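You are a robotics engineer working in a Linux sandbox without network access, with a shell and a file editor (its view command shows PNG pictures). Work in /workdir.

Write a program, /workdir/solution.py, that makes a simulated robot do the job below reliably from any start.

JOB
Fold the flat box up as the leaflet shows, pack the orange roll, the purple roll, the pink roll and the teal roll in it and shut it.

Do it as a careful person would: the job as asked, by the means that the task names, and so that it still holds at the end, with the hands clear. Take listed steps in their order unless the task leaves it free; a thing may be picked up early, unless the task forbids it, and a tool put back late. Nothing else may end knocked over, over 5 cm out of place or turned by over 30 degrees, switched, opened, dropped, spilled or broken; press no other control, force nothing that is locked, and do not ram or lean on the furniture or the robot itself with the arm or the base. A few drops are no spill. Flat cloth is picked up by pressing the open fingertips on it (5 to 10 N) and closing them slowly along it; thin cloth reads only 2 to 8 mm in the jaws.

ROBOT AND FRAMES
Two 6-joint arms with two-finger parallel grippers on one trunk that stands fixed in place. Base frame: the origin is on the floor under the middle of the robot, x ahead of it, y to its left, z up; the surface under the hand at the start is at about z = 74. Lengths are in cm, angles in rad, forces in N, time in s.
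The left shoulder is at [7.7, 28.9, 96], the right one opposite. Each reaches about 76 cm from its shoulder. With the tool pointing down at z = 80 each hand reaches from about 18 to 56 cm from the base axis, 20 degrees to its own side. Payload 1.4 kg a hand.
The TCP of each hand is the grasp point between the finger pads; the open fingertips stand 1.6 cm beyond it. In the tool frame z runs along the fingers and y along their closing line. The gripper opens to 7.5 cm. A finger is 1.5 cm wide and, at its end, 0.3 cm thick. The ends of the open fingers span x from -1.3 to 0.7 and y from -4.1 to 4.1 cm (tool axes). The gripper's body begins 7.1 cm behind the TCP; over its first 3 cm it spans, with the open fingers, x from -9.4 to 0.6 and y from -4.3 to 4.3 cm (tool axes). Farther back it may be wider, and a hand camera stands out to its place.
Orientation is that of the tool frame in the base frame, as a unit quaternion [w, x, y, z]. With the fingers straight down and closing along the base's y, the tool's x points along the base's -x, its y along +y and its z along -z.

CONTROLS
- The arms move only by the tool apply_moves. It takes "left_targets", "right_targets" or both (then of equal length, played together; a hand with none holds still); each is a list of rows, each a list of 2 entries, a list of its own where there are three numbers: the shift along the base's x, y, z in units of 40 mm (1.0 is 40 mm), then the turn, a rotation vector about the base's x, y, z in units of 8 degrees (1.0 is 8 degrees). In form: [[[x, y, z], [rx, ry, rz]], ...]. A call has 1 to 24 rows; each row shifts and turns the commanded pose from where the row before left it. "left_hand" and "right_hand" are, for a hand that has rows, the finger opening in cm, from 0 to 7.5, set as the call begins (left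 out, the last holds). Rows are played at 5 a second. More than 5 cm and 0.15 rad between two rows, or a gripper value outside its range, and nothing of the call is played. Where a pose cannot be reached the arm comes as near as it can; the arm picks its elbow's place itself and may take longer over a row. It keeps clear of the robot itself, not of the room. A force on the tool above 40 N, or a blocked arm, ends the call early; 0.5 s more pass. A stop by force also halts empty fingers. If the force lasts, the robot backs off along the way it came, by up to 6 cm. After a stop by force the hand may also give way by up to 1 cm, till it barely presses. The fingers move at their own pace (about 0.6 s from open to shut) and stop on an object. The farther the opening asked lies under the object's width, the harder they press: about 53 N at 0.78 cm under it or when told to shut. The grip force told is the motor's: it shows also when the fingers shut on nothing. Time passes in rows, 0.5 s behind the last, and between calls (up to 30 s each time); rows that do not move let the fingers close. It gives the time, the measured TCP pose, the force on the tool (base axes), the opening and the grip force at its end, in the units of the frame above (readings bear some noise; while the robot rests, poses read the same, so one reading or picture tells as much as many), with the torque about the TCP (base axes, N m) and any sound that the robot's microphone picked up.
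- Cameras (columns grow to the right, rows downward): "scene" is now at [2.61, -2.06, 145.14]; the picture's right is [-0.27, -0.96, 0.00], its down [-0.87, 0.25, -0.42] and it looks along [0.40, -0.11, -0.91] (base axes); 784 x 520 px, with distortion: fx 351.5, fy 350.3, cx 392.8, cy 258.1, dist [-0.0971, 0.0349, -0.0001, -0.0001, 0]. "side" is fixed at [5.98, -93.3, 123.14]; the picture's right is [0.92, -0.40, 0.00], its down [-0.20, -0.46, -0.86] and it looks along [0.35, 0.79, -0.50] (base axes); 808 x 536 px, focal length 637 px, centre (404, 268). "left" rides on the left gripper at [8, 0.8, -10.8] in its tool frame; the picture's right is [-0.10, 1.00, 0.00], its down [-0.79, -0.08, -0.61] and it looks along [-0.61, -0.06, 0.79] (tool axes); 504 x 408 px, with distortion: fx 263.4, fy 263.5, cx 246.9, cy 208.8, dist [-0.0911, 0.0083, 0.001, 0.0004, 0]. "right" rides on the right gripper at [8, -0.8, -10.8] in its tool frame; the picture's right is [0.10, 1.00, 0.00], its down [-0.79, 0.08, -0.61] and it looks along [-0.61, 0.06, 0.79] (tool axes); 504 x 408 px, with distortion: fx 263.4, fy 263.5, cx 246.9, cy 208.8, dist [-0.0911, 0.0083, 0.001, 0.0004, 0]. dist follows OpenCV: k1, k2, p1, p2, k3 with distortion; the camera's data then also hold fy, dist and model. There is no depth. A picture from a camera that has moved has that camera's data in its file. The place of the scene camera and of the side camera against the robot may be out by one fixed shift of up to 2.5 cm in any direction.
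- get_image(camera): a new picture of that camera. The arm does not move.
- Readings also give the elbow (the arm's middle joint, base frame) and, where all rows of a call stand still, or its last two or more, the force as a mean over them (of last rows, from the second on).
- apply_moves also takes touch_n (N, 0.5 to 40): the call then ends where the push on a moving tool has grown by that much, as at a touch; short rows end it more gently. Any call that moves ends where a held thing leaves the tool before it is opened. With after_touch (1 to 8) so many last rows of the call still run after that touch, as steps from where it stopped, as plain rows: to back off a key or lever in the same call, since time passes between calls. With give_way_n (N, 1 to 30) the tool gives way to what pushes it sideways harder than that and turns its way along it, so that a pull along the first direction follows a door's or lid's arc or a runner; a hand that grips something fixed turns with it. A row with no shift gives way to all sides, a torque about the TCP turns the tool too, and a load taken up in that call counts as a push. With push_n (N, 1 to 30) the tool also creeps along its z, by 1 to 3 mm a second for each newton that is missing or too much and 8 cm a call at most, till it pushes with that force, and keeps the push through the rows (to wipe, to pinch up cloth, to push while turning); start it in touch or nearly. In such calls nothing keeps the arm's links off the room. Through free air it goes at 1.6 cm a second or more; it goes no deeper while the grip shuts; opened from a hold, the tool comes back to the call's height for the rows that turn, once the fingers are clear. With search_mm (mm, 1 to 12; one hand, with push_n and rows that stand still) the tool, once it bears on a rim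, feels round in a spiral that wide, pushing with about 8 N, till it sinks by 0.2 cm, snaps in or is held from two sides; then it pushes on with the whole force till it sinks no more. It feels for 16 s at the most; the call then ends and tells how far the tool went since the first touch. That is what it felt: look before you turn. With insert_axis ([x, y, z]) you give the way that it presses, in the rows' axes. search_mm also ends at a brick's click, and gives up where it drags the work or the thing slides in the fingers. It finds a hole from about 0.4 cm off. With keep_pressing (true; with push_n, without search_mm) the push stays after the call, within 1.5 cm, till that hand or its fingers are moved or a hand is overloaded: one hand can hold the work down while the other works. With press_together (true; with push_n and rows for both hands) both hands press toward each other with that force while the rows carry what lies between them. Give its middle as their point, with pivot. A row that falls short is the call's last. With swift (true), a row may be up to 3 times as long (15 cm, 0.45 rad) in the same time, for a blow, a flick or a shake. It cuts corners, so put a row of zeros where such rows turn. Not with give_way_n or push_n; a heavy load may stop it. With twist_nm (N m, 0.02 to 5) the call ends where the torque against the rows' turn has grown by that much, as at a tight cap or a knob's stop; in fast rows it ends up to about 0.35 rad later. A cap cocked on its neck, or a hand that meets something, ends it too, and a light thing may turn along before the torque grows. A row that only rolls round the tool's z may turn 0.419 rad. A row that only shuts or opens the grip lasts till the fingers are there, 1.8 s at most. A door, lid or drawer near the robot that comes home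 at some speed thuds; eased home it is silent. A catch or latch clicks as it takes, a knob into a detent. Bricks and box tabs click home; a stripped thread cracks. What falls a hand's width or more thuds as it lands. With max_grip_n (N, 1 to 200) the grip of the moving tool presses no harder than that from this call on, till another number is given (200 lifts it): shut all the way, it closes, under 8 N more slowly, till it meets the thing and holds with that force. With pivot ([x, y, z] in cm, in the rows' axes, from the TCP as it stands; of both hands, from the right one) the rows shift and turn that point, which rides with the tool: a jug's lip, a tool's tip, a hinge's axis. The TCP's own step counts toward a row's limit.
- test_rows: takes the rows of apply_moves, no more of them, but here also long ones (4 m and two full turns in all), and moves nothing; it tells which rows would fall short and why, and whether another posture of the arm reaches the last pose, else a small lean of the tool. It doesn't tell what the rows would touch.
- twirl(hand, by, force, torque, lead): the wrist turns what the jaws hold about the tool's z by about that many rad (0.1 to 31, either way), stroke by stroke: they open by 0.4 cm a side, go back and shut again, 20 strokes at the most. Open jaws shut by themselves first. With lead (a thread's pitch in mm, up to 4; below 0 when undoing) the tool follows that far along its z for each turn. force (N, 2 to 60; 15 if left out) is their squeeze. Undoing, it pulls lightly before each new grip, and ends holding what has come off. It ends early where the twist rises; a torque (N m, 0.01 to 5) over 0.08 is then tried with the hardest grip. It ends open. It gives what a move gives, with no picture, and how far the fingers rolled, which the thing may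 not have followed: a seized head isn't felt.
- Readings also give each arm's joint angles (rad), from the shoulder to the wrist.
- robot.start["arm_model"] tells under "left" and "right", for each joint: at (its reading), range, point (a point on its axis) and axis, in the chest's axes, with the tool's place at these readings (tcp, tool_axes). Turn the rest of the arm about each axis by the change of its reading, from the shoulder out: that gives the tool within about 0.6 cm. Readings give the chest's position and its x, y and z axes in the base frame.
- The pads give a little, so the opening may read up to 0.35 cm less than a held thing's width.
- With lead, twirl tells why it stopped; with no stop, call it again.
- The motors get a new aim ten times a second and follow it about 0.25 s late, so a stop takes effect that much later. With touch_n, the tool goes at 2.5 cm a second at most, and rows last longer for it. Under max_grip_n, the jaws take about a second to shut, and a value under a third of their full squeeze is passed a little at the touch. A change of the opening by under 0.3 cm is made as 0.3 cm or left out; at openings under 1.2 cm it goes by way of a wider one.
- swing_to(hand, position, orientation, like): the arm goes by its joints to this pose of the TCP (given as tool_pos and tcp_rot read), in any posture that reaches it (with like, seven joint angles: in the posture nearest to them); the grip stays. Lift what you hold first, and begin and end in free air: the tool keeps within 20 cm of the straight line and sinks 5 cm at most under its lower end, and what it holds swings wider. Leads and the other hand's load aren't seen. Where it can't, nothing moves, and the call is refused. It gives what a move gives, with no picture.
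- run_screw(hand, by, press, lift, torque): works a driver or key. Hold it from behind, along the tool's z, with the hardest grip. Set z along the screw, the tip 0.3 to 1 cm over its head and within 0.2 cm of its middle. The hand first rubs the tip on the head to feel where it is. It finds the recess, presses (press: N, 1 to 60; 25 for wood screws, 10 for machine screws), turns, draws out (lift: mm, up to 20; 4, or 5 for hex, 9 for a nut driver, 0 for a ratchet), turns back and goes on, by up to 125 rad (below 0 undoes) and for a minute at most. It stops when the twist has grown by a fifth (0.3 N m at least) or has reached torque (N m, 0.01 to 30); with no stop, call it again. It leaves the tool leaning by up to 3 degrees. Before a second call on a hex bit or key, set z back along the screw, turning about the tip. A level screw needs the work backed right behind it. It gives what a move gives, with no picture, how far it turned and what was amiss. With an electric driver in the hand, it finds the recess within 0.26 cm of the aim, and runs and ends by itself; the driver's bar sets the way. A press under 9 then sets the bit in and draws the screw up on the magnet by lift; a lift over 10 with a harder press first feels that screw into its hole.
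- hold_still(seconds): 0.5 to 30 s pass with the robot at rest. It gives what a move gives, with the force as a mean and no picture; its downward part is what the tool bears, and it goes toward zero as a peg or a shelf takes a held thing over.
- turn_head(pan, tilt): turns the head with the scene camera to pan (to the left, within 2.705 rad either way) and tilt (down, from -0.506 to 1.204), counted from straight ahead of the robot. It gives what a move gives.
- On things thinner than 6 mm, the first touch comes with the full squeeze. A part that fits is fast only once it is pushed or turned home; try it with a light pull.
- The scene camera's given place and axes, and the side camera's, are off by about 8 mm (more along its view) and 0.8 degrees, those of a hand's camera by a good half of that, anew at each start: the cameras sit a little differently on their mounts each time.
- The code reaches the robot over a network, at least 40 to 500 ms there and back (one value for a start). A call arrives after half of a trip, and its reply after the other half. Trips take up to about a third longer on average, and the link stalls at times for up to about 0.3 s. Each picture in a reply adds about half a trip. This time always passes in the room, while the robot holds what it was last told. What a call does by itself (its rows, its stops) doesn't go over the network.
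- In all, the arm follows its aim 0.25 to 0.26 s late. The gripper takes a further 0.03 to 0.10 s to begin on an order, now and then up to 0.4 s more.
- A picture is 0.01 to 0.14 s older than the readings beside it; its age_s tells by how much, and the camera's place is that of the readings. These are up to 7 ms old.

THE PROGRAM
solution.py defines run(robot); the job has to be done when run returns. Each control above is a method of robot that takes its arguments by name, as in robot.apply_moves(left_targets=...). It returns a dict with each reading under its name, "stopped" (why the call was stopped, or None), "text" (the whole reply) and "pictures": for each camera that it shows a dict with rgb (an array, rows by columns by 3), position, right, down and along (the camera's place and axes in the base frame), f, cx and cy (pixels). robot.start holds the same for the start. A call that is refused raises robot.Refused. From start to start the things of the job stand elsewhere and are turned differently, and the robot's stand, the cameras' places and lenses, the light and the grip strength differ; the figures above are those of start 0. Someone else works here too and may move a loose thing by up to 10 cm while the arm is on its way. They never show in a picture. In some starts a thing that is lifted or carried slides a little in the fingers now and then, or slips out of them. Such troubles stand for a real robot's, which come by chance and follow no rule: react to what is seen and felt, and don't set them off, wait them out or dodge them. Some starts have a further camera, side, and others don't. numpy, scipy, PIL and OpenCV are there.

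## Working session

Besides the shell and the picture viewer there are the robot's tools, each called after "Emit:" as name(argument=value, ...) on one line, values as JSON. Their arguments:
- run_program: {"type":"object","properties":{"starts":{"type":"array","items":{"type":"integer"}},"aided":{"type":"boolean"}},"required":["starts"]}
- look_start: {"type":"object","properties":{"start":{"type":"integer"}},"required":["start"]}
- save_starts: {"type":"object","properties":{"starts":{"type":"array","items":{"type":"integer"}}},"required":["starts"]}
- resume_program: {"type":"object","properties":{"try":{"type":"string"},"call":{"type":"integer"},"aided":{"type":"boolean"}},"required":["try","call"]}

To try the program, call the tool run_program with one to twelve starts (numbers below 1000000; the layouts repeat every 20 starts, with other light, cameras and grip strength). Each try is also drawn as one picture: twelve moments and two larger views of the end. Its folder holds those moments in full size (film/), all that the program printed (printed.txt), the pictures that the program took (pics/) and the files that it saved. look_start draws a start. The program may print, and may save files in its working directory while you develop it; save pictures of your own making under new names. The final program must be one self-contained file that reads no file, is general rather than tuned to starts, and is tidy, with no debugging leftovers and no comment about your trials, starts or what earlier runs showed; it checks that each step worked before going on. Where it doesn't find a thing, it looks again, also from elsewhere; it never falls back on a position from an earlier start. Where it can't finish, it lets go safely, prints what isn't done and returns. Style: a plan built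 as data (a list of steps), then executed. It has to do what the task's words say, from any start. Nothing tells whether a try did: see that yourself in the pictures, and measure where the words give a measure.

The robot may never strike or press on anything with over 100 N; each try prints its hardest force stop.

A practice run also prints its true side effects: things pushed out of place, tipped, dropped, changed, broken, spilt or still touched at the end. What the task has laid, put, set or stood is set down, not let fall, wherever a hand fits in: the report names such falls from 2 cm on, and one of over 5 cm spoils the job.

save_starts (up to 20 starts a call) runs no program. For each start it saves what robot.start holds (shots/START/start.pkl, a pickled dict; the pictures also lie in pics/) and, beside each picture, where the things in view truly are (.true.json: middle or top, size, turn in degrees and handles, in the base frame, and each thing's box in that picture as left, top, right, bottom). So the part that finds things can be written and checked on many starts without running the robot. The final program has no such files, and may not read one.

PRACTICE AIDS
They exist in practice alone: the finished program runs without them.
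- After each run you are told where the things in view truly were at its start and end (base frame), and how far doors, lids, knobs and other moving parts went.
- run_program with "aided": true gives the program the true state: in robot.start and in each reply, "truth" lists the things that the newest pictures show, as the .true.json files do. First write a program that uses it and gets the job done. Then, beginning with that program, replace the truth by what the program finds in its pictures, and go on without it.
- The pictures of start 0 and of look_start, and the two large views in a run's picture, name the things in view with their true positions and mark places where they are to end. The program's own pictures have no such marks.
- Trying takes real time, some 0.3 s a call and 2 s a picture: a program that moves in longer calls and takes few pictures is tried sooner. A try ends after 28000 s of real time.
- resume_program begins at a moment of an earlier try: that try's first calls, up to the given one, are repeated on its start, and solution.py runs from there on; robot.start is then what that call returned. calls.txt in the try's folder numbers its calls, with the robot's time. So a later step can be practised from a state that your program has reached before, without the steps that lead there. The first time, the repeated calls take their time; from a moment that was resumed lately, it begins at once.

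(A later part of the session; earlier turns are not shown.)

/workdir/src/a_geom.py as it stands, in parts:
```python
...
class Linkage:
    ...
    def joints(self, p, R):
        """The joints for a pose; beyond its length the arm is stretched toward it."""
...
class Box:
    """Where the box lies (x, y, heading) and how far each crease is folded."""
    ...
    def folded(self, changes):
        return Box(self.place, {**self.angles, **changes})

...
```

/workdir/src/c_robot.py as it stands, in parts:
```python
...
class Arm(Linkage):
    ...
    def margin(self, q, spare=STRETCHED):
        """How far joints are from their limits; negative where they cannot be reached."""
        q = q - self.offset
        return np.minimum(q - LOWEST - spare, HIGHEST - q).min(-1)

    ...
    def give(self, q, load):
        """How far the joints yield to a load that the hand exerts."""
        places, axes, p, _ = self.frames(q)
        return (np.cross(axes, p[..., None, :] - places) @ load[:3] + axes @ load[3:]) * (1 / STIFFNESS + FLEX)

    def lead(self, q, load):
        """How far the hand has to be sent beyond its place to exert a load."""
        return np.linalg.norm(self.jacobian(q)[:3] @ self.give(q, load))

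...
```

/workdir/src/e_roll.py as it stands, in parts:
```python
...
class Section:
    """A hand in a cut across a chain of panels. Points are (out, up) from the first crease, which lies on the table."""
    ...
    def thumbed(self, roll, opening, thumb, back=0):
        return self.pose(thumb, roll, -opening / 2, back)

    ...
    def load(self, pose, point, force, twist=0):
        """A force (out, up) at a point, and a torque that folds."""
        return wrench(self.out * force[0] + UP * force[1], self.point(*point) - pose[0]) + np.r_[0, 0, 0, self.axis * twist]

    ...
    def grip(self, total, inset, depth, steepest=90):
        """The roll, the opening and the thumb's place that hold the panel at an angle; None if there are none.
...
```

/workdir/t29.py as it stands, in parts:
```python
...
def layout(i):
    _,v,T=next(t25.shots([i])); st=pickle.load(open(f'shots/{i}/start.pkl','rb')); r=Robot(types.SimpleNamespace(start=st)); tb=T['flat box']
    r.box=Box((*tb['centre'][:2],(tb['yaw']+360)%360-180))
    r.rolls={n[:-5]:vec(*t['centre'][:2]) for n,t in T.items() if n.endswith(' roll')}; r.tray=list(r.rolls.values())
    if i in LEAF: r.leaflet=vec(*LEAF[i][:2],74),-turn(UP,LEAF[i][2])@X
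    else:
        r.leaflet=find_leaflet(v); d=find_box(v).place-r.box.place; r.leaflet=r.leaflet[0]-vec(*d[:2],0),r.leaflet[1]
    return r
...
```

```bash
cd /workdir; sed -n '5,12p' /tmp/load.txt | cut -c1-120; for d in runs/107_*; do echo "## $d"; sed -n '/== 4/,$p' $d/notes.txt | grep -v -E "^(thumb|brace|curl|ear|slide|room|==)" | sed -E 's/^(FOLD [^|]*)\|.*/\1/; s/stopped in row . //' | cut -c1-100 | awk '/^FOLD/{printf "%s %s/%s; ", $8,$7,$5; next} {print}'; done
```

```text
12:38:56
%CPU COMMAND;43.4 python3.13;38.6 python3.13;33.7 python3.13;33.7 python3.13;28.9 python3.13;
12:39:27
%CPU COMMAND;98.4 python3.13;93.5 python3.13;4.9 python3.13;4.9 python3.13;0.0 process_a+;
12:39:57
%CPU COMMAND;42.8 python3.13;42.8 python3.13;38.0 python3.13;38.0 python3.13;28.5 python3.13;
12:40:27
%CPU COMMAND;53.1 python3.13;53.1 python3.13;48.3 python3.13;48.3 python3.13;0.0 process_a+;
## runs/107_start11
S25 3/1; S20 4/1; S20 9/10; STOP 132 (right hand): the arm was blocked (hand on something outside); the commanded pose is now th
S8 10/11; STOP 150 (right hand): the force on the tool passed its limit at 40 N (the readings are from after t
S10 11/13; FAILED the fingers missed the far side
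167 failed fs6/2 B34,-26,6 d-1.3,-0.5,6.1
S8 21/19; 224 measured fs74/72 fbe-1/-3 B34,-26,6 d1.2,0.2,1.2
259 measured fs79/76 fbe0/1 B34,-26,7 d1.1,0.1,1.7
294 measured fs82/80 B34,-26,7 d1.1,0.0,1.3
329 measured ffe-4/-4 fbe-4/-6 B33,-26,8 d0.9,0.0,1.2
329 done 574s B33,-26,8 d0.9,0.0,1.2
S25 0/0; STOP 393 (right hand): the force on the tool passed its limit at 40 N (the readings are from after t
S20 15/15; STOP 409 (right hand): the held thing left the tool; the commanded pose is now the measured one
FAILED the fingers missed the near side
412 failed ns20/2 B38,-24,0 d2.3,0.3,2.4
S8 35/13; 461 measured ns69/98 B39,-24,-1 d1.4,0.3,1.2
461 done 242s B39,-24,-1 d1.4,0.3,1.2
## runs/107_start16
S25 4/1; S20 4/4; S8 6/5; S10 18/16; STOP 116 (right hand): the held thing left the tool; the commanded pose is now the measured one
132 measured fs74/71 ffe-1/-3 fbe-1/-9 B31,-34,6 d0.4,-0.2,0.3
STOP 155 (right hand): the arm was blocked (hand on something outside); the commanded pose is now th
161 measured fs78/75 fbe-1/-0 B31,-34,6 d0.3,-0.3,0.0
191 measured fs48/44 ffe-1/-17 fbe-1/-3 B30,-34,6 d0.2,-0.2,0.3
213 measured fs74/71 ffe-1/-4 B31,-35,6 d0.5,-0.3,0.1
245 measured fs58/54 B33,-34,3 d0.8,-0.3,0.2
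277 measured fs33/31 ffe-0/-26 B34,-34,1 d0.7,-0.3,-0.4
STOP 289 (right hand): the held thing left the tool; the commanded pose is now the measured one
305 measured fs73/69 ffe-1/-2 fbe-1/-7 B34,-35,2 d0.5,-0.3,0.4
FAILED the far side does not stay up
305 failed B34,-35,2 d0.5,-0.3,0.4
STOP 331 (right hand): the arm was blocked (hand on something outside); the commanded pose is now th
337 measured fs78/74 B34,-35,1 d0.4,-0.3,-0.6
366 measured fs62/59 fbe-1/-1 B36,-35,-2 d0.7,-0.4,-0.1
STOP 394 (right hand): the arm was blocked (hand on something outside); the commanded pose is now th
400 measured fs45/38 ffe-1/-19 B38,-34,-7 d0.8,-0.5,0.1
426 measured fs76/-10 ffe-1/-6 fbe-1/5 B37,-34,-3 d0.5,-0.5,-0.3
S25 76/0; FAILED the box is not seen where it should be
441 failed fs76/0 B35,-34,-2 d-1.0,-0.6,0.7
FAILED the box is not seen where it should be
447 failed B35,-34,-2 d0.2,-0.4,-0.1
FAILED the box is not seen where it should be
453 failed B35,-34,-2 d0.3,-0.4,-0.1
FAILED the box is not seen where it should be
459 failed B35,-34,-2 d0.3,-0.4,-0.1
459 done 956s B35,-34,-2 d0.3,-0.4,-0.1
## runs/107_start17
S25 4/1; S20 6/5; S8 10/11; S10 17/17; 192 measured fs76/74 B35,-19,2 d-0.3,0.1,0.3
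226 measured fs84/81 ffe-6/-5 fbe-6/-6 B35,-19,2 d-0.4,0.1,0.3
260 measured fs87/85 ffe-11/-11 fbe-11/-12 B34,-20,3 d-0.4,0.0,0.6
293 measured fs91/88 ffe-28/-30 fbe-27/-27 B35,-19,-3 d-0.2,0.0,-0.1
293 done 495s B35,-19,-3 d-0.2,0.0,-0.1
S25 8/5; S8 18/16; 374 measured ns72/66 nfe-1/-3 nbe-1/-14 B37,-21,-7 d-0.3,-0.1,0.0
403 measured ns84/102 nfe-9/-13 nbe-9/-10 B38,-21,-8 d-0.4,-0.1,0.0
403 done 205s B38,-21,-8 d-0.4,-0.1,0.0
## runs/107_start4
S25 6/5; S8 7/7; S10 10/9; S6 16/11; S18 16/13; 156 measured fs73/70 ffe-1/-3 B29,-18,26 d0.2,-0.2,-1.0
187 measured fs84/81 ffe-7/-8 fbe-7/-9 B28,-18,26 d0.0,-0.3,-0.9
220 measured fs88/85 ffe-12/-13 fbe-12/-13 B27,-19,27 d-0.2,-0.3,-0.2
249 measured ffe-19/-20 fbe-20/-19 B27,-19,27 d-0.1,-0.3,-0.8
249 done 530s B27,-19,27 d-0.1,-0.3,-0.8
S25 7/5; S8 22/17; 343 measured ns73/96 nfe-1/-3 nbe-1/-3 B36,-19,-3 d-0.2,-0.4,-0.8
343 done 193s B36,-19,-3 d-0.2,-0.4,-0.8
## runs/107_start5
S25 7/5; S8 21/18; 101 measured fs77/74 ffe-4/-3 fbe-4/-7 B32,-13,-15 d0.1,-0.5,-0.9
131 measured fs88/85 ffe-19/-20 fbe-19/-20 B32,-13,-15 d0.0,-0.6,-1.2
163 measured fs95/91 ffe-40/-26 fbe-40/-26 B32,-13,-15 d-0.1,-0.6,-1.1
163 done 287s B32,-13,-15 d-0.1,-0.6,-1.1
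S25 7/5; S8 20/18; 250 measured ns74/94 ffe-36/-26 nfe-1/-3 B37,-17,-11 d-0.4,-1.0,-1.1
250 done 222s B37,-17,-11 d-0.4,-1.0,-1.1
## runs/107_start7
S25 4/5; S8 17/17; 133 measured fs76/73 fbe-1/-3 B36,-18,-3 d0.2,0.0,-0.2
169 measured fs85/81 ffe-9/-9 fbe-9/-12 B35,-18,-3 d0.2,-0.1,-0.4
204 measured fs91/87 ffe-37/-35 fbe-37/-27 B35,-18,-3 d0.2,-0.1,-0.5
204 done 310s B35,-18,-3 d0.2,-0.1,-0.5
S25 5/5; S8 9/10; STOP 278 (right hand): the force on the tool passed its limit at 40 N (the readings are from after t
S10 17/11; S6 28/16; STOP 316 (right hand): the held thing left the tool; the commanded pose is now the measured one
333 measured ns73/106 nfe-1/-4 nbe-1/-3 B38,-19,-6 d0.1,-0.3,-0.4
333 done 229s B38,-19,-6 d0.1,-0.3,-0.4
```

```bash
cd /workdir && cat > show.sh <<'E'
#!/bin/bash
awk -v a=$2 -v b=$3 '$1!="#"{p=($1>=a && $1<=b)} p{print}' /workdir/runs/$1*/log.txt | sed -E 's/ T[-0-9,]+//g; s/stopped in row/row/; s/; the commanded.*//' | cut -c1-${W:-150}
E
chmod +x show.sh; ./show.sh 107_start16 132 191 | grep -v -E "land:|settle:|travel:"| grep -v "^# total"; echo; ./show.sh 107_start11 240 259 | grep -v -E "land:|settle:|travel:"| grep -v "^# total"; grep -m3 thumb runs/107_start16/notes.txt
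```

```text
# look right 138/180 -0.1,-0.1,0.1 0.0,0.3,0.0 [95, 87]
135 plant_thumb:1165 R7 e-0.3,-0.3,0.1 r0,0,-1 F-1,-1,2 o7.4g0 | 
142 bear:1051 R4 e0.3,0.1,0.0 r0,0,0 F3,0,1 o6.3g0 |  B31.4,-33.7,6.0
143 bear:1051 R4 e0.5,-0.1,0.2 r-1,-1,0 F4,-1,12 o6.2g0 | 
144 bear:1051 R2 e0.3,0.0,0.1 r-1,-1,0 F4,-1,17 o6.2g0 d8/0.24/0.10 | 
145 bear:1051 R2 e0.4,0.0,0.2 r-1,-1,0 F5,0,21 o6.2g0 d8/0.24/0.10 | 
146 bear:1051 R2 e0.5,-0.1,0.2 r-1,-1,0 F4,0,23 o5.7g0 d8/0.23/0.08 | fs83
147 bear:1051 R1 e0.5,-0.1,0.2 r-1,-1,0 F4,-1,22 o5.7g0 d8/0.24/0.09 | 
148 bear:1051 R2 e0.7,-0.1,0.3 r-1,-1,0 F4,0,24 o5.3g0 d9/0.29/0.12 | fs94
149 bear:1051 R1 e0.5,-0.1,0.2 r-1,-1,0 F3,-1,23 o5.2g0 d9/0.30/0.13 | 
150 bear:1051 R2 e0.6,-0.1,0.3 r-1,-1,0 F4,1,21 o4.8g0 d10/0.34/0.17 | fs104
151 bear:1051 R1 e0.7,-0.1,0.3 r-1,-1,0 F4,0,22 o4.8g0 d10/0.35/0.18 | 
152 bear:1051 R2 e0.6,-0.1,0.3 r-1,-1,0 F4,1,22 o3.9g0 d11/0.37/0.20 | fs118
153 bear:1051 R2 e0.6,-0.1,0.2 r-1,-1,0 F4,0,22 o3.5g0 d11/0.37/0.21 | fs127
154 bear:1051 R2 e0.7,-0.1,0.3 r0,-1,0 F6,1,19 o2.9g4 d11/0.38/0.22 | fs138 ffe-6 fbe-6
# STOP 155 row 2 (right hand): the arm was blocked (hand on something outside)
155 bear:1051 R2 e1.1,0.1,0.6 r1,-3,1 F0,-1,4 o2.3g2 d13/0.48/0.31 | fs131 ffe-1 fbe-1
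156 bear:1051 R4 e-0.1,-0.2,-0.1 r-1,0,0 F-1,1,9 o7.3g0 | fs78 B30.8,-34.1,6.0
157 bear:1051 R3 e0.0,-0.3,0.0 r-1,0,-1 F-1,0,0 o7.4g0 | 
158 rise:813 R5 e-0.7,0.0,-0.6 r0,2,-1 F0,-1,-2 o7.4g0 | 
# look scene 361/396 0.5,0.5,0.0 -0.1,0.0,-0.2 [251]
# 161 measured fs78/75 fbe-1/-0 B31,-34,6 d0.3,-0.3,0.0
# thumb ['far side'] right 1.5 0 1 38.0 rest 75 inset 4.8 depth 2.4
# look right 127/152 0.0,0.0,0.1 0.1,0.3,0.0 [87]
164 plant_thumb:1165 R7 e0.1,0.2,0.0 r0,0,0 F0,0,4 o7.4g1 | fs47
170 bear:1051 R4 e0.6,-0.3,0.1 r0,-1,-1 F4,-1,3 o6.2g0 | fs28
171 bear:1051 R4 e0.7,-0.3,0.2 r0,-1,-1 F4,-1,14 o6.2g0 | 
172 bear:1051 R2 e0.5,-0.2,0.2 r0,-1,-1 F4,-2,19 o6.2g0 d8/0.26/0.12 | 
173 bear:1051 R2 e0.8,-0.3,0.3 r0,-2,-1 F5,0,25 o6.4g0 d8/0.26/0.12 | 
174 bear:1051 R2 e0.8,-0.3,0.3 r-1,-1,-1 F4,1,25 o5.9g0 d8/0.23/0.08 | fs44
175 bear:1051 R1 e0.9,-0.4,0.4 r-1,-1,-1 F5,0,27 o5.9g0 d8/0.24/0.09 | fs45
176 bear:1051 R2 e0.9,-0.3,0.2 r-1,-1,-1 F4,1,26 o5.4g0 d9/0.29/0.14 | fs48
177 bear:1051 R1 e0.6,-0.2,0.1 r-1,-1,-1 F4,2,23 o5.4g0 d9/0.30/0.15 | 
178 bear:1051 R2 e0.6,-0.3,0.0 r0,-1,-1 F4,1,24 o4.4g0 d10/0.32/0.17 | 
179 bear:1051 R2 e0.6,-0.2,0.1 r-1,-1,-1 F5,3,24 o3.8g0 d11/0.37/0.21 | 
180 bear:1051 R2 e0.6,-0.2,0.1 r0,-1,0 F4,2,25 o3.2g0 d11/0.38/0.23 | 
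181 bear:1051 R2 e0.7,-0.3,0.1 r0,-1,-1 F4,1,26 o2.7g0 d11/0.38/0.23 | 
182 bear:1051 R2 e0.5,-0.1,0.0 r1,-1,0 F3,0,23 o2.1g0 d11/0.41/0.26 | 
183 bear:1051 R1 e0.6,-0.2,0.0 r1,-2,0 F3,-1,24 o2.1g0 d11/0.41/0.26 | 
184 bear:1051 R2 e0.7,-0.1,0.0 r1,-1,0 F4,0,25 o1.9g0 d11/0.40/0.21 | 
185 bear:1051 R1 e0.7,-0.2,0.0 r1,-1,0 F4,-1,26 o1.9g0 d11/0.40/0.21 | 
186 bear:1051 R4 e0.5,-0.2,0.1 r1,0,0 F0,0,17 o7.4g0 | fs32
187 bear:1051 R3 e0.3,-0.2,0.0 r1,0,-1 F-1,-2,8 o7.4g0 | 
188 rise:813 R5 e-0.7,-0.1,-0.6 r0,2,-1 F0,0,-2 o7.4g0 | fs48
# look scene 361/419 0.1,0.2,0.0 -0.1,0.0,0.3 [250]
# 191 measured fs48/44 ffe-1/-17 fbe-1/-3 B30,-34,6 d0.2,-0.2,0.3
# curl ['far side'] right 0 20 1 0.0 55.0 2.2

240 bear:1051 R2 e0.6,0.5,0.1 r1,-3,0 F4,-1,20 o6.3g0 d7/0.29/0.18 | 
241 bear:1051 R2 e0.8,0.6,0.1 r2,-2,0 F3,-1,23 o5.9g0 d7/0.27/0.15 | 
242 bear:1051 R1 e0.8,0.5,0.2 r2,-3,0 F3,-2,24 o5.9g0 d7/0.28/0.15 | 
243 bear:1051 R2 e0.8,0.6,0.1 r2,-3,0 F3,-2,24 o5.2g0 d9/0.32/0.17 | fs89
244 bear:1051 R1 e0.7,0.6,0.1 r2,-3,0 F2,-1,25 o5.2g0 d9/0.33/0.19 | 
245 bear:1051 R2 e1.1,0.8,0.3 r2,-3,0 F4,-1,25 o4.8g0 d10/0.36/0.22 | fs97
246 bear:1051 R1 e0.8,0.7,0.2 r2,-3,0 F2,-2,24 o4.8g0 d10/0.37/0.24 | 
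247 bear:1051 R2 e1.1,0.9,0.2 r3,-3,0 F4,-1,23 o4.1g0 d10/0.39/0.26 | fs110
248 bear:1051 R2 e0.8,0.8,0.1 r3,-3,0 F5,-2,20 o3.3g0 d11/0.42/0.31 | fs122
249 bear:1051 R2 e1.0,0.9,0.1 r2,-3,0 F4,0,22 o2.8g0 d11/0.42/0.31 | fs130
250 bear:1051 R2 e1.0,0.7,0.0 r1,-3,-1 F2,0,17 o2.4g4 d11/0.46/0.34 | fs138 ffe-7 fbe-7 fw1
251 bear:1051 R2 e1.4,0.7,0.2 r1,-5,-2 F3,1,20 o2.1g6 d11/0.47/0.33 | ffe-9 fbe-9 B34.3,-26.0,7.0
252 bear:1051 R1 e1.4,0.7,0.1 r1,-5,-2 F3,1,20 o2.1g6 d11/0.47/0.32 | 
253 bear:1051 R4 e1.1,0.4,0.1 r0,-3,0 F-2,0,16 o7.4g0 | fs79 ffe-0 fbe0
254 bear:1051 R3 e1.0,0.3,0.1 r0,-3,0 F-2,1,7 o7.4g0 | 
255 rise:813 R5 e0.2,0.2,-0.2 r1,-2,0 F-1,0,-2 o7.4g0 | 
# look scene 352/353 0.6,0.4,0.0 0.1,0.0,-0.3 [237]
# 259 measured fs79/76 fbe0/1 B34,-26,7 d1.1,0.1,1.7
# thumb ['far side'] right 0 -10 -1 38.0 rest 76 inset 4.9 depth 2.4
thumb ['far side'] right 0 0 1 38.0 rest 0 inset 3.0 depth 0.0
thumb ['far side'] right 0 0 1 38.0 rest 1 inset 0.9 depth 0.0
thumb ['far side'] right 0 0 1 38.0 rest 4 inset 3.0 depth 0.1
```

```bash
cd /workdir && ./show.sh 107_start16 159 170; python3 - <<'E'
import cv2,numpy as np
ims=[cv2.imread(f'runs/107_start16/fit_{n:04d}.jpg') for n in (134,163)]
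ims=[cv2.resize(i,(655,530)) for i in ims]
cv2.imwrite('v/m.png',np.hstack(ims[:2]))
E
```

```text
159 travel:878 R18 e-0.8,0.1,-0.6 r-1,2,-2 F1,0,-2 o7.4g0 | 
160 travel:878 L3 e0.0,0.0,0.2 r0,0,0 F3,-1,1 o7.5g0 | 
# look scene 361/396 0.5,0.5,0.0 -0.1,0.0,-0.2 [251]
# 161 measured fs78/75 fbe-1/-0 B31,-34,6 d0.3,-0.3,0.0
# thumb ['far side'] right 1.5 0 1 38.0 rest 75 inset 4.8 depth 2.4
162 travel:878 R17 e-1.2,0.1,-0.7 r0,3,0 F-1,-2,2 o7.4g0 | 
# look right 127/152 0.0,0.0,0.1 0.1,0.3,0.0 [87]
164 plant_thumb:1165 R7 e0.1,0.2,0.0 r0,0,0 F0,0,4 o7.4g1 | fs47
165 land:803 R3 e0.2,0.1,0.1 r1,0,0 F-2,0,4 o7.4g1 | fs42 bw2 B30.7,-34.2,6.0,0.8
166 land:809 R2 e0.4,0.0,0.1 r1,-1,0 F1,0,4 o7.4g0 | fs39 B30.7,-34.2,6.0,1.0
167 land:809 R2 e0.4,0.0,0.1 r0,-1,0 F1,0,5 o7.4g0 | fs30 B30.6,-34.3,6.0,0.5
168 land:809 R2 e0.5,0.0,0.1 r0,-1,0 F1,-1,5 o7.4g0 | fs24 bw0 B30.6,-34.3,6.0
169 land:809 R2 e0.4,0.0,0.4 r0,0,0 F-2,-1,7 o7.4g0 | 
170 bear:1051 R4 e0.6,-0.3,0.1 r0,-1,-1 F4,-1,3 o6.2g0 | fs28
```

View /workdir/v/m.png

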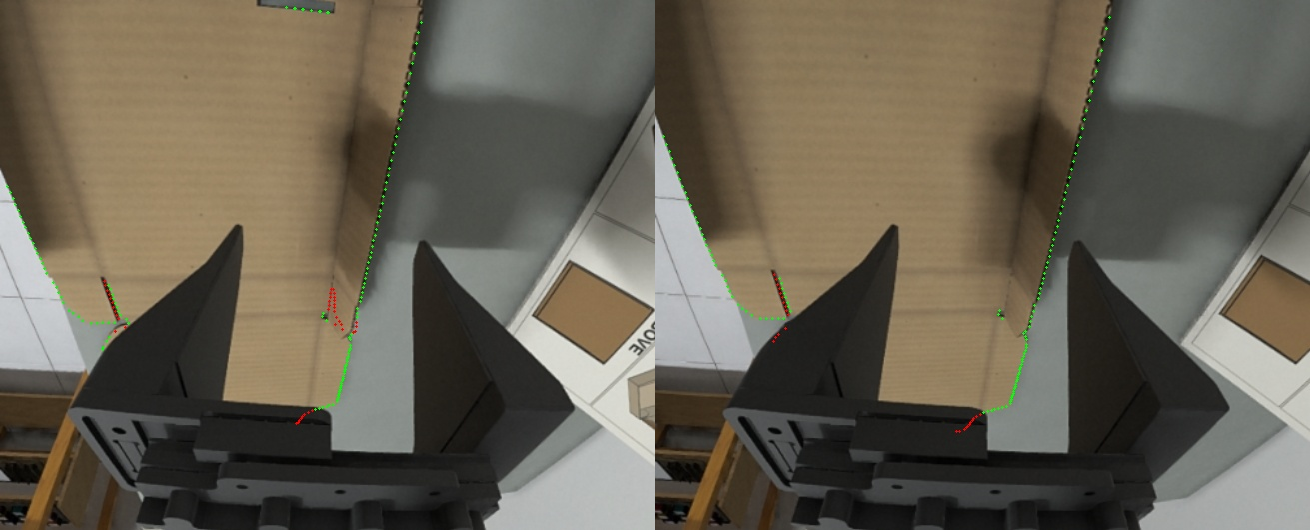

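```bash
cd /workdir && ./show.sh 107_start11 148 167 | grep -v -E "settle:"; echo; ./show.sh 107_start11 396 412 | grep -v -E "settle:"
```

```text
148 bear:1051 R2 e0.5,0.0,0.2 r0,-1,0 F4,1,23 o6.5g11 d7/0.18/0.10 | fs16
149 bear:1051 R1 e0.6,0.1,0.3 r0,-1,1 F5,0,23 o6.5g7 d8/0.21/0.10 | fs22
# STOP 150 row 1 (right hand): the force on the tool passed its limit at 40 N (the readings are from after the
150 bear:1051 R1 e0.2,-0.1,0.1 r0,0,0 F1,-1,5 o6.1g4 d10/0.28/0.11 | fs24
151 bear:1051 R2 e0.6,0.0,0.2 r0,-2,1 F4,-1,16 o5.9g0 d10/0.32/0.12 | fs11 B36.7,-25.2,1.0
152 bear:1051 R1 e0.8,0.0,0.3 r0,-2,0 F4,-1,25 o5.9g0 d10/0.31/0.12 | 
153 bear:1051 R3 e0.4,-0.1,0.0 r0,-1,0 F0,-1,11 o6.5g0 | 
154 bear:1051 R3 e0.5,-0.1,0.1 r0,-1,0 F1,0,2 o6.5g0 | 
155 rise:813 R5 e-0.2,0.0,-0.5 r0,0,0 F0,0,-2 o6.5g0 | 
# FOLD fs 11>35 est 13 rest 11 S10 | -1:8 o6.6 g13 F3,23 c-3 | 3:16 o6.5 g11 F4,23 | 6:22 o6.5 g7 F5,23 | 10:11 o5.9 g0 F4,25 b-0.3
# curl ['far side'] right -3 -10 -1 -15.0 60.0 0.9
156 travel:878 R24 e-1.4,-0.7,-0.5 r-2,-6,-16 F-6,-3,-1 o5.9g0 | 
157 travel:878 R4 e-0.8,0.0,-0.7 r1,-1,0 F-6,-2,0 o5.9g0 | 
# look right 133/138 0.5,-0.2,-0.1 -0.2,-0.2,-0.3 [91]
159 take_edge:1239 R6 e-0.8,-0.1,-1.0 r0,-1,0 F3,0,-2 o3.5g0 |  B36.5,-25.2,2.0
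164 land:803 R4 e-0.5,-0.2,-0.4 r-1,0,0 F5,2,6 o3.5g0 | 
165 take_edge:1249 R4 e-0.2,0.1,-1.3 r0,-2,0 F0,-1,2 o1.2g1 | fs8 B35.7,-24.8,1.0
166 take_edge:1249 R5 e0.4,0.5,-2.6 r1,-3,0 F5,2,1 o0.0g37 | fs5 bw2 B34.9,-25.1,3.0,0.8
167 take_edge:1249 R5 e0.3,0.6,-2.8 r2,-2,0 F5,1,0 o0.0g38 | bw-0 B33.9,-25.7,6.0
# FAILED the fingers missed the far side
# 167 failed fs6/2 B34,-26,6 d-1.3,-0.5,6.1

396 rise:813 R5 e0.6,0.1,-0.4 r0,-1,0 F0,0,-1 o4.1g0 | 
# FOLD ns 0>38 est 15 rest 15 S20 | -4:1 o4.7 g16 F7,29 c-2 | 2:8 o4.6 g15 F6,30 | 7:14 o4.6 g16 F6,27 | 13:21 o4.6 g15 F6,26 | 18:28 o4.5 g15 F6,26 |
# curl ['near side'] right 0 0 1 -5.0 50.0 1.0
397 travel:878 R12 e0.3,-0.1,-0.4 r0,0,0 F3,1,0 o6.0g0 | 
# look right 119/120 -0.4,-0.1,-0.1 -0.2,0.3,0.9 [78]
399 take_edge:1239 R6 e-0.1,-0.3,-0.4 r-1,1,0 F-1,1,1 o4.9g0 | 
404 land:803 R4 e0.1,-0.1,0.3 r0,0,0 F0,0,2 o4.9g0 | 
405 land:809 R2 e0.1,-0.1,0.3 r0,0,0 F0,1,2 o4.9g0 | 
406 land:809 R2 e0.1,-0.1,0.3 r0,0,0 F0,1,2 o4.9g0 | 
407 land:809 R2 e0.2,-0.1,0.3 r0,0,0 F0,0,2 o4.9g0 | 
408 land:809 R2 e0.1,-0.1,0.5 r0,0,0 F-1,2,7 o4.9g0 | 
# STOP 409 row 6 (right hand): the held thing left the tool
409 take_edge:1249 R6 e0.5,0.2,0.5 r0,-1,0 F0,0,2 o1.5g0 | ns28 B39.0,-24.4,-2.0
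410 take_edge:1249 R3 e-0.7,-0.4,-0.3 r0,1,0 F1,-1,4 o1.5g0 | ns19 B38.7,-24.5,-1.0
411 take_edge:1249 R5 e-1.0,-0.1,-0.5 r0,2,0 F-1,1,-2 o0.0g36 | ns20 B38.3,-24.2,0.0
412 take_edge:1249 R5 e-1.0,0.1,-0.5 r1,2,0 F-3,0,-1 o0.0g37 | 
# FAILED the fingers missed the near side
# 412 failed ns20/2 B38,-24,0 d2.3,0.3,2.4
```

```bash
cd /workdir && sed -n 1,40p t30.py; sed -n 1,60p mock.py
```

```text
from t29 import *
r=layout(int(sys.argv[1])); print(r.tray)
HIT=[0]; _b=dw.base_hold
def bh(*a): HIT[0]=1; return _b(*a)
dw.base_hold=bh
def g(p):
    out=''
    for a,pl,*args in ST['front'][:2]:
        r.box=Box(p).folded(a)
        if table_room(r,r.box)<0: out+=' x '; continue
        v,plan=pl(r,*args)
        out+=('h' if plan[1] is None and HIT[0] else '-' if v<=0 else '#' if v>=1 else str(int(v*10)))+f'{plan[0].lean//10:+d}'; HIT[0]=0
    return out
xs=range(30,43,3)
with Pool(2) as P:
    for y in eval(sys.argv[2]):
        print('y',y,'  x:',list(xs))
        for h in (-10,-20,-30,-40): print(f'{h:4d}',' | '.join(P.map(g,[(x,y,h) for x in xs])),flush=True)
"""Dry run without physics or pictures. usage: mock.py start [call]"""
import sys,pickle,json,glob,os,copy,types,numpy as np,cv2
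from scipy.spatial.transform import Rotation as Rt
G={'__name__':'sol'}; exec(compile(open('/workdir/solution.py').read(),'solution.py','exec'),G)
def frames():
    f=sys._getframe()
    while f: yield f; f=f.f_back
def inside(n): return next((f for f in frames() if f.f_code.co_name==n),None)
LEAF={0:(60.5,-21,-6),1:(64.5,-30.5,14),2:(60,-29.5,14),3:(67.5,-12,10),4:(59,-20,0),5:(52.5,-15,14),6:(58.5,-25.5,2),7:(55,-24.5,-2),8:(60,-30,4),9:(64,-18,8)}
class Refused(Exception): pass
class Mock:
    Refused=Refused
    def __init__(s,i):
        s.start=st=pickle.load(open(f'/workdir/shots/{i}/start.pkl','rb')); s.T=T={}
        for f in glob.glob(f'/workdir/shots/{i}/pics/*.true.json'):
            for t in json.load(open(f))['things']: T[t['name']]=t
        st['truth']=[]; s.o={k:copy.deepcopy(v) for k,v in st.items() if k not in('pictures','truth','arm_model')}; s.o['text']=''
        s.rolls={n[:-5]:np.array(t['centre'][:2]) for n,t in T.items() if n.endswith(' roll')}
    def reply(s):
        r=G.get('CUR'); f=inside('land'); s.o['heard']='click, click' if inside('press_home') else None
        for h,a in r.arms.items():
            p,R=a.pose(a.aim); s.o[h+'_tool_pos']=list(p); s.o[h+'_tcp_rot']=list(np.roll(Rt.from_matrix(R).as_quat(),1)); s.o[h+"_force"]=[0,0,8 if f and f.f_locals.get('height',1)<.1 else 0]; s.o[h+'_torque']=[0,0,0]
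        s.o['time_s']+=1; s.o['stopped']=None; return dict(s.o)
    def apply_moves(s,**k):
        for h in('left','right'):
            if h+'_hand' in k: assert h+'_targets' in k; s.o[h+'_opening']=k[h+'_hand'] or (5.2 if inside('carry') and not inside('slide') else .2)
            f=inside('fold')
            if f and h+'_targets' in k and 'opening' in f.f_locals and not inside('lift_thumb'): s.o[h+'_opening']=f.f_locals['opening']-f.f_locals['squash']; s.o[h+'_finger_force']=5
            assert len(k.get(h+'_targets',[]))<=24 and np.isfinite(np.array(k.get(h+'_targets',[0]))).all()
        f=inside('set_down')
        if f and inside('carry'): s.rolls[inside('carry').f_locals['colour']]=(f.f_locals['pose'][0]+f.f_locals['pose'][1]@G['ON_ROLL'])[:2]
        return s.reply()
    def swing_to(s,**k): return s.reply()
    hold_still=turn_head=swing_to
i=int(sys.argv[1]); m=Mock(i); tb=m.T['flat box']; rng=np.random.default_rng(int(os.environ.get('SEED',0)))
def look(r,camera,ranges=None,slid=.6,guesses=None,view=None):
    r.box=r.box or G['Box']((*tb['centre'][:2],(tb['yaw']+360)%360-180))
    if inside('stand_up') and ranges and inside('stand_up').f_locals['name'].endswith('side'): r.box=r.box.folded({n:min(r.box.angles[n],81) for n in ranges})
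    if camera!='scene' and not inside('calibrate'): r.box=G['Box'](r.box.place+rng.normal(0,1,3)*[.1,.1,.4]*(5 if inside('slide') else 1),r.box.angles)
G['Robot'].look=look; G['Robot'].view=lambda r,c:None; G['find_box']=lambda v,k:True; G['find_roll']=lambda v,c,*a:None if a else m.rolls[c]
TR=np.mean(list(m.rolls.values()),0); L=LEAF.get(i,(TR[0]+20,TR[1]-33,5)); G['find_leaflet']=lambda v:(np.array([*L[:2],74.]),-G['turn'](G['UP'],L[2])@G['X'])
os.makedirs(f'/tmp/mock{i}',exist_ok=True); os.chdir(f'/tmp/mock{i}'); G['MOCK']=True; [os.remove(f) for f in glob.glob('*.txt')]
if len(sys.argv)>2:
    H=pickle.load(open(glob.glob(f'/workdir/runs/{G["RESUME"]}*/state.pkl')[0],'rb')); t=[t for t,v in H.items() if pickle.loads(v)['n']==int(sys.argv[2])][0]
    m.start['time_s']=m.o['time_s']=t
G['run'](m)
```

```bash
cd /workdir && cat t29.py dw.py | head -40; cat > t32.py <<'E'
from t29 import *
r=layout(11); arm=r.arms['right']; arm.offset*=0
for name in ('far side','near side'):
  for x in (31,35,39):
    for y in (-16,-22,-28,-34):
        out=f'{name} x{x} y{y}: '
        for h in (10,-5,-20,-35):
            r.box=Box((x,y,h)).folded({name:75}); best=[]
            for lean in (0,):
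              for flip in (1,-1):
                cut=Section(r,arm,[name],0,lean,flip); roll,op,th=cut.grip(128,4.8,2.35); pose=cut.thumbed(roll,op,th); q=arm.joints(*pose)
                if arm.margin(q)>0:
                    g=arm.give(q,cut.load(pose,th,(-5,-18))); best.append((arm.lead(q,cut.load(pose,th,(-5,-18))),np.abs(g).max()))
            out+=(' %4.1f/%.2f'%min(best) if best else '    -     ')
        print(out)
E
OMP_NUM_THREADS=1 python3 t32.py
```

```text
"stage places for each layout, no physics"
from t27 import *
import t25,dw
LEAF={0:(60.5,-21,-6),1:(64.5,-30.5,14),2:(60,-29.5,14),3:(67.5,-12,10),4:(59,-20,0),5:(52.5,-15,14),6:(58.5,-25.5,2),7:(55,-24.5,-2),8:(60,-30,4),9:(64,-18,8)}
def layout(i):
    _,v,T=next(t25.shots([i])); st=pickle.load(open(f'shots/{i}/start.pkl','rb')); r=Robot(types.SimpleNamespace(start=st)); tb=T['flat box']
    r.box=Box((*tb['centre'][:2],(tb['yaw']+360)%360-180))
    r.rolls={n[:-5]:vec(*t['centre'][:2]) for n,t in T.items() if n.endswith(' roll')}; r.tray=list(r.rolls.values())
    if i in LEAF: r.leaflet=vec(*LEAF[i][:2],74),-turn(UP,LEAF[i][2])@X
    else:
        r.leaflet=find_leaflet(v); d=find_box(v).place-r.box.place; r.leaflet=r.leaflet[0]-vec(*d[:2],0),r.leaflet[1]
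    return r
END={'far':{'far side':83},'near':S,'ears':E,'lift':{'wall top':9,'inner wall':8},'front':F,'fwing':{'far wing':93},'nwing':W,'back':{},'lid':{}}
ST['lid']=ST['lid']+[(ST['lid'][0][0],plan_carry,c) for c in SPOTS]
WISH={'far':(38.5,-17,-7),'near':(38.5,-17,-7),'ears':(38.5,-17,-7),'lift':(38.5,-15,-10),'front':(37,-14,-12),'fwing':(39,-12,0),'nwing':(39,-12,0),'back':(37,-12,0),'lid':(35,-12,0)}
def g(i):
    r=layout(i); out=f'{i} {r.box.place.round()} rolls{len(r.rolls)} tray{np.mean(r.tray,0).round()} leaf{r.leaflet[0][:2].round()} room{table_room(r,r.box):.1f}:'
    for k in KS:
        t=time.time(); v=suitability(r,r.box.place,ST[k])
        if v<.85:
            b,p=best_place(r,ST[k],WISH[k],max(v,0)*1.2)
            if p is not None:
                h=sliding_holds(r,p,abs(p[2]-r.box.place[2])>4)
                r.box=Box(p,r.box.angles); out+=f' >({p[0]:.0f},{p[1]:.0f},{p[2]:.0f}){"" if h else "NOHOLD"}'; v=b
        out+=f' {k}'+('' if v>=1 else f'={v:.1f}')+(f'[{time.time()-t:.0f}s]' if time.time()-t>20 else ''); r.box=r.box.folded(END[k])
    return out
KS=list(ST)
if __name__=='__main__':
    with Pool(2) as P:
        for o in P.imap(g,eval(sys.argv[1])): print(o,flush=True)
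"all of src with a saved state: r=state('082',call)"
import pickle,glob,json,sys,time
for f in sorted(glob.glob('/workdir/src/[a-y]_*.py')): exec(open(f).read())
np.set_printoptions(precision=2,suppress=True,linewidth=190)
def note(*a): print(*a)
def trace(*a): pass
def state(run,call=None):
    H=pickle.load(open(glob.glob(f'/workdir/runs/{run}*/state.pkl')[0],'rb')); S=[pickle.loads(H[t]) for t in sorted(H)]
    st=[s for s in S if call is None or s['n']<=call][-1]
    r=Robot.__new__(Robot); r.arms={h:Arm.__new__(Arm) for h in HANDS}
far side x31 y-16:  13.2/0.26 11.0/0.21  9.0/0.24  7.4/0.25
far side x31 y-22:  14.1/0.30 12.0/0.24  9.9/0.22  8.0/0.24
far side x31 y-28:  14.1/0.31 13.6/0.29 11.5/0.22  9.3/0.22
far side x31 y-34:  12.3/0.25 14.4/0.31 13.5/0.29 11.3/0.22
far side x35 y-16:  14.6/0.28 12.4/0.21 10.3/0.23  8.5/0.25
far side x35 y-22:  15.4/0.31 13.4/0.25 11.2/0.21  9.2/0.24
far side x35 y-28:  15.0/0.31 14.7/0.30 12.6/0.24 10.4/0.22
far side x35 y-34:  13.5/0.26 15.5/0.32 14.3/0.29 12.2/0.22
far side x39 y-16:  15.9/0.29 13.8/0.23 11.6/0.22  9.7/0.24
far side x39 y-22:  16.5/0.32 14.6/0.27 12.4/0.20 10.4/0.23
far side x39 y-28:  16.0/0.31 15.7/0.31 13.7/0.24 11.5/0.22
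far side x39 y-34:  14.7/0.27 16.5/0.33 15.2/0.29 13.1/0.22
near side x31 y-16:   8.6/0.33  7.6/0.29  8.0/0.30  7.2/0.25
near side x31 y-22:   9.2/0.35  8.5/0.32  7.5/0.28  7.8/0.29
near side x31 y-28:   9.4/0.35  9.2/0.35  8.5/0.32  7.4/0.28
near side x31 y-34:   8.8/0.33  9.4/0.36  9.2/0.35  8.4/0.32
near side x35 y-16:   8.7/0.34  7.8/0.30  8.3/0.31  7.6/0.26
near side x35 y-22:   9.1/0.35  8.5/0.33  7.5/0.28  8.0/0.30
near side x35 y-28:   9.1/0.35  9.0/0.35  8.3/0.32  7.3/0.27
near side x35 y-34:   8.6/0.33  9.2/0.36  8.9/0.34  8.1/0.31
near side x39 y-16:   8.8/0.34  8.0/0.30  8.7/0.32  8.0/0.27
near side x39 y-22:   9.1/0.35  8.5/0.33  7.6/0.29  8.3/0.30
near side x39 y-28:   9.0/0.35  9.0/0.35  8.3/0.32  7.3/0.27
near side x39 y-34:   8.6/0.33  9.1/0.36  8.8/0.34  8.0/0.30
```

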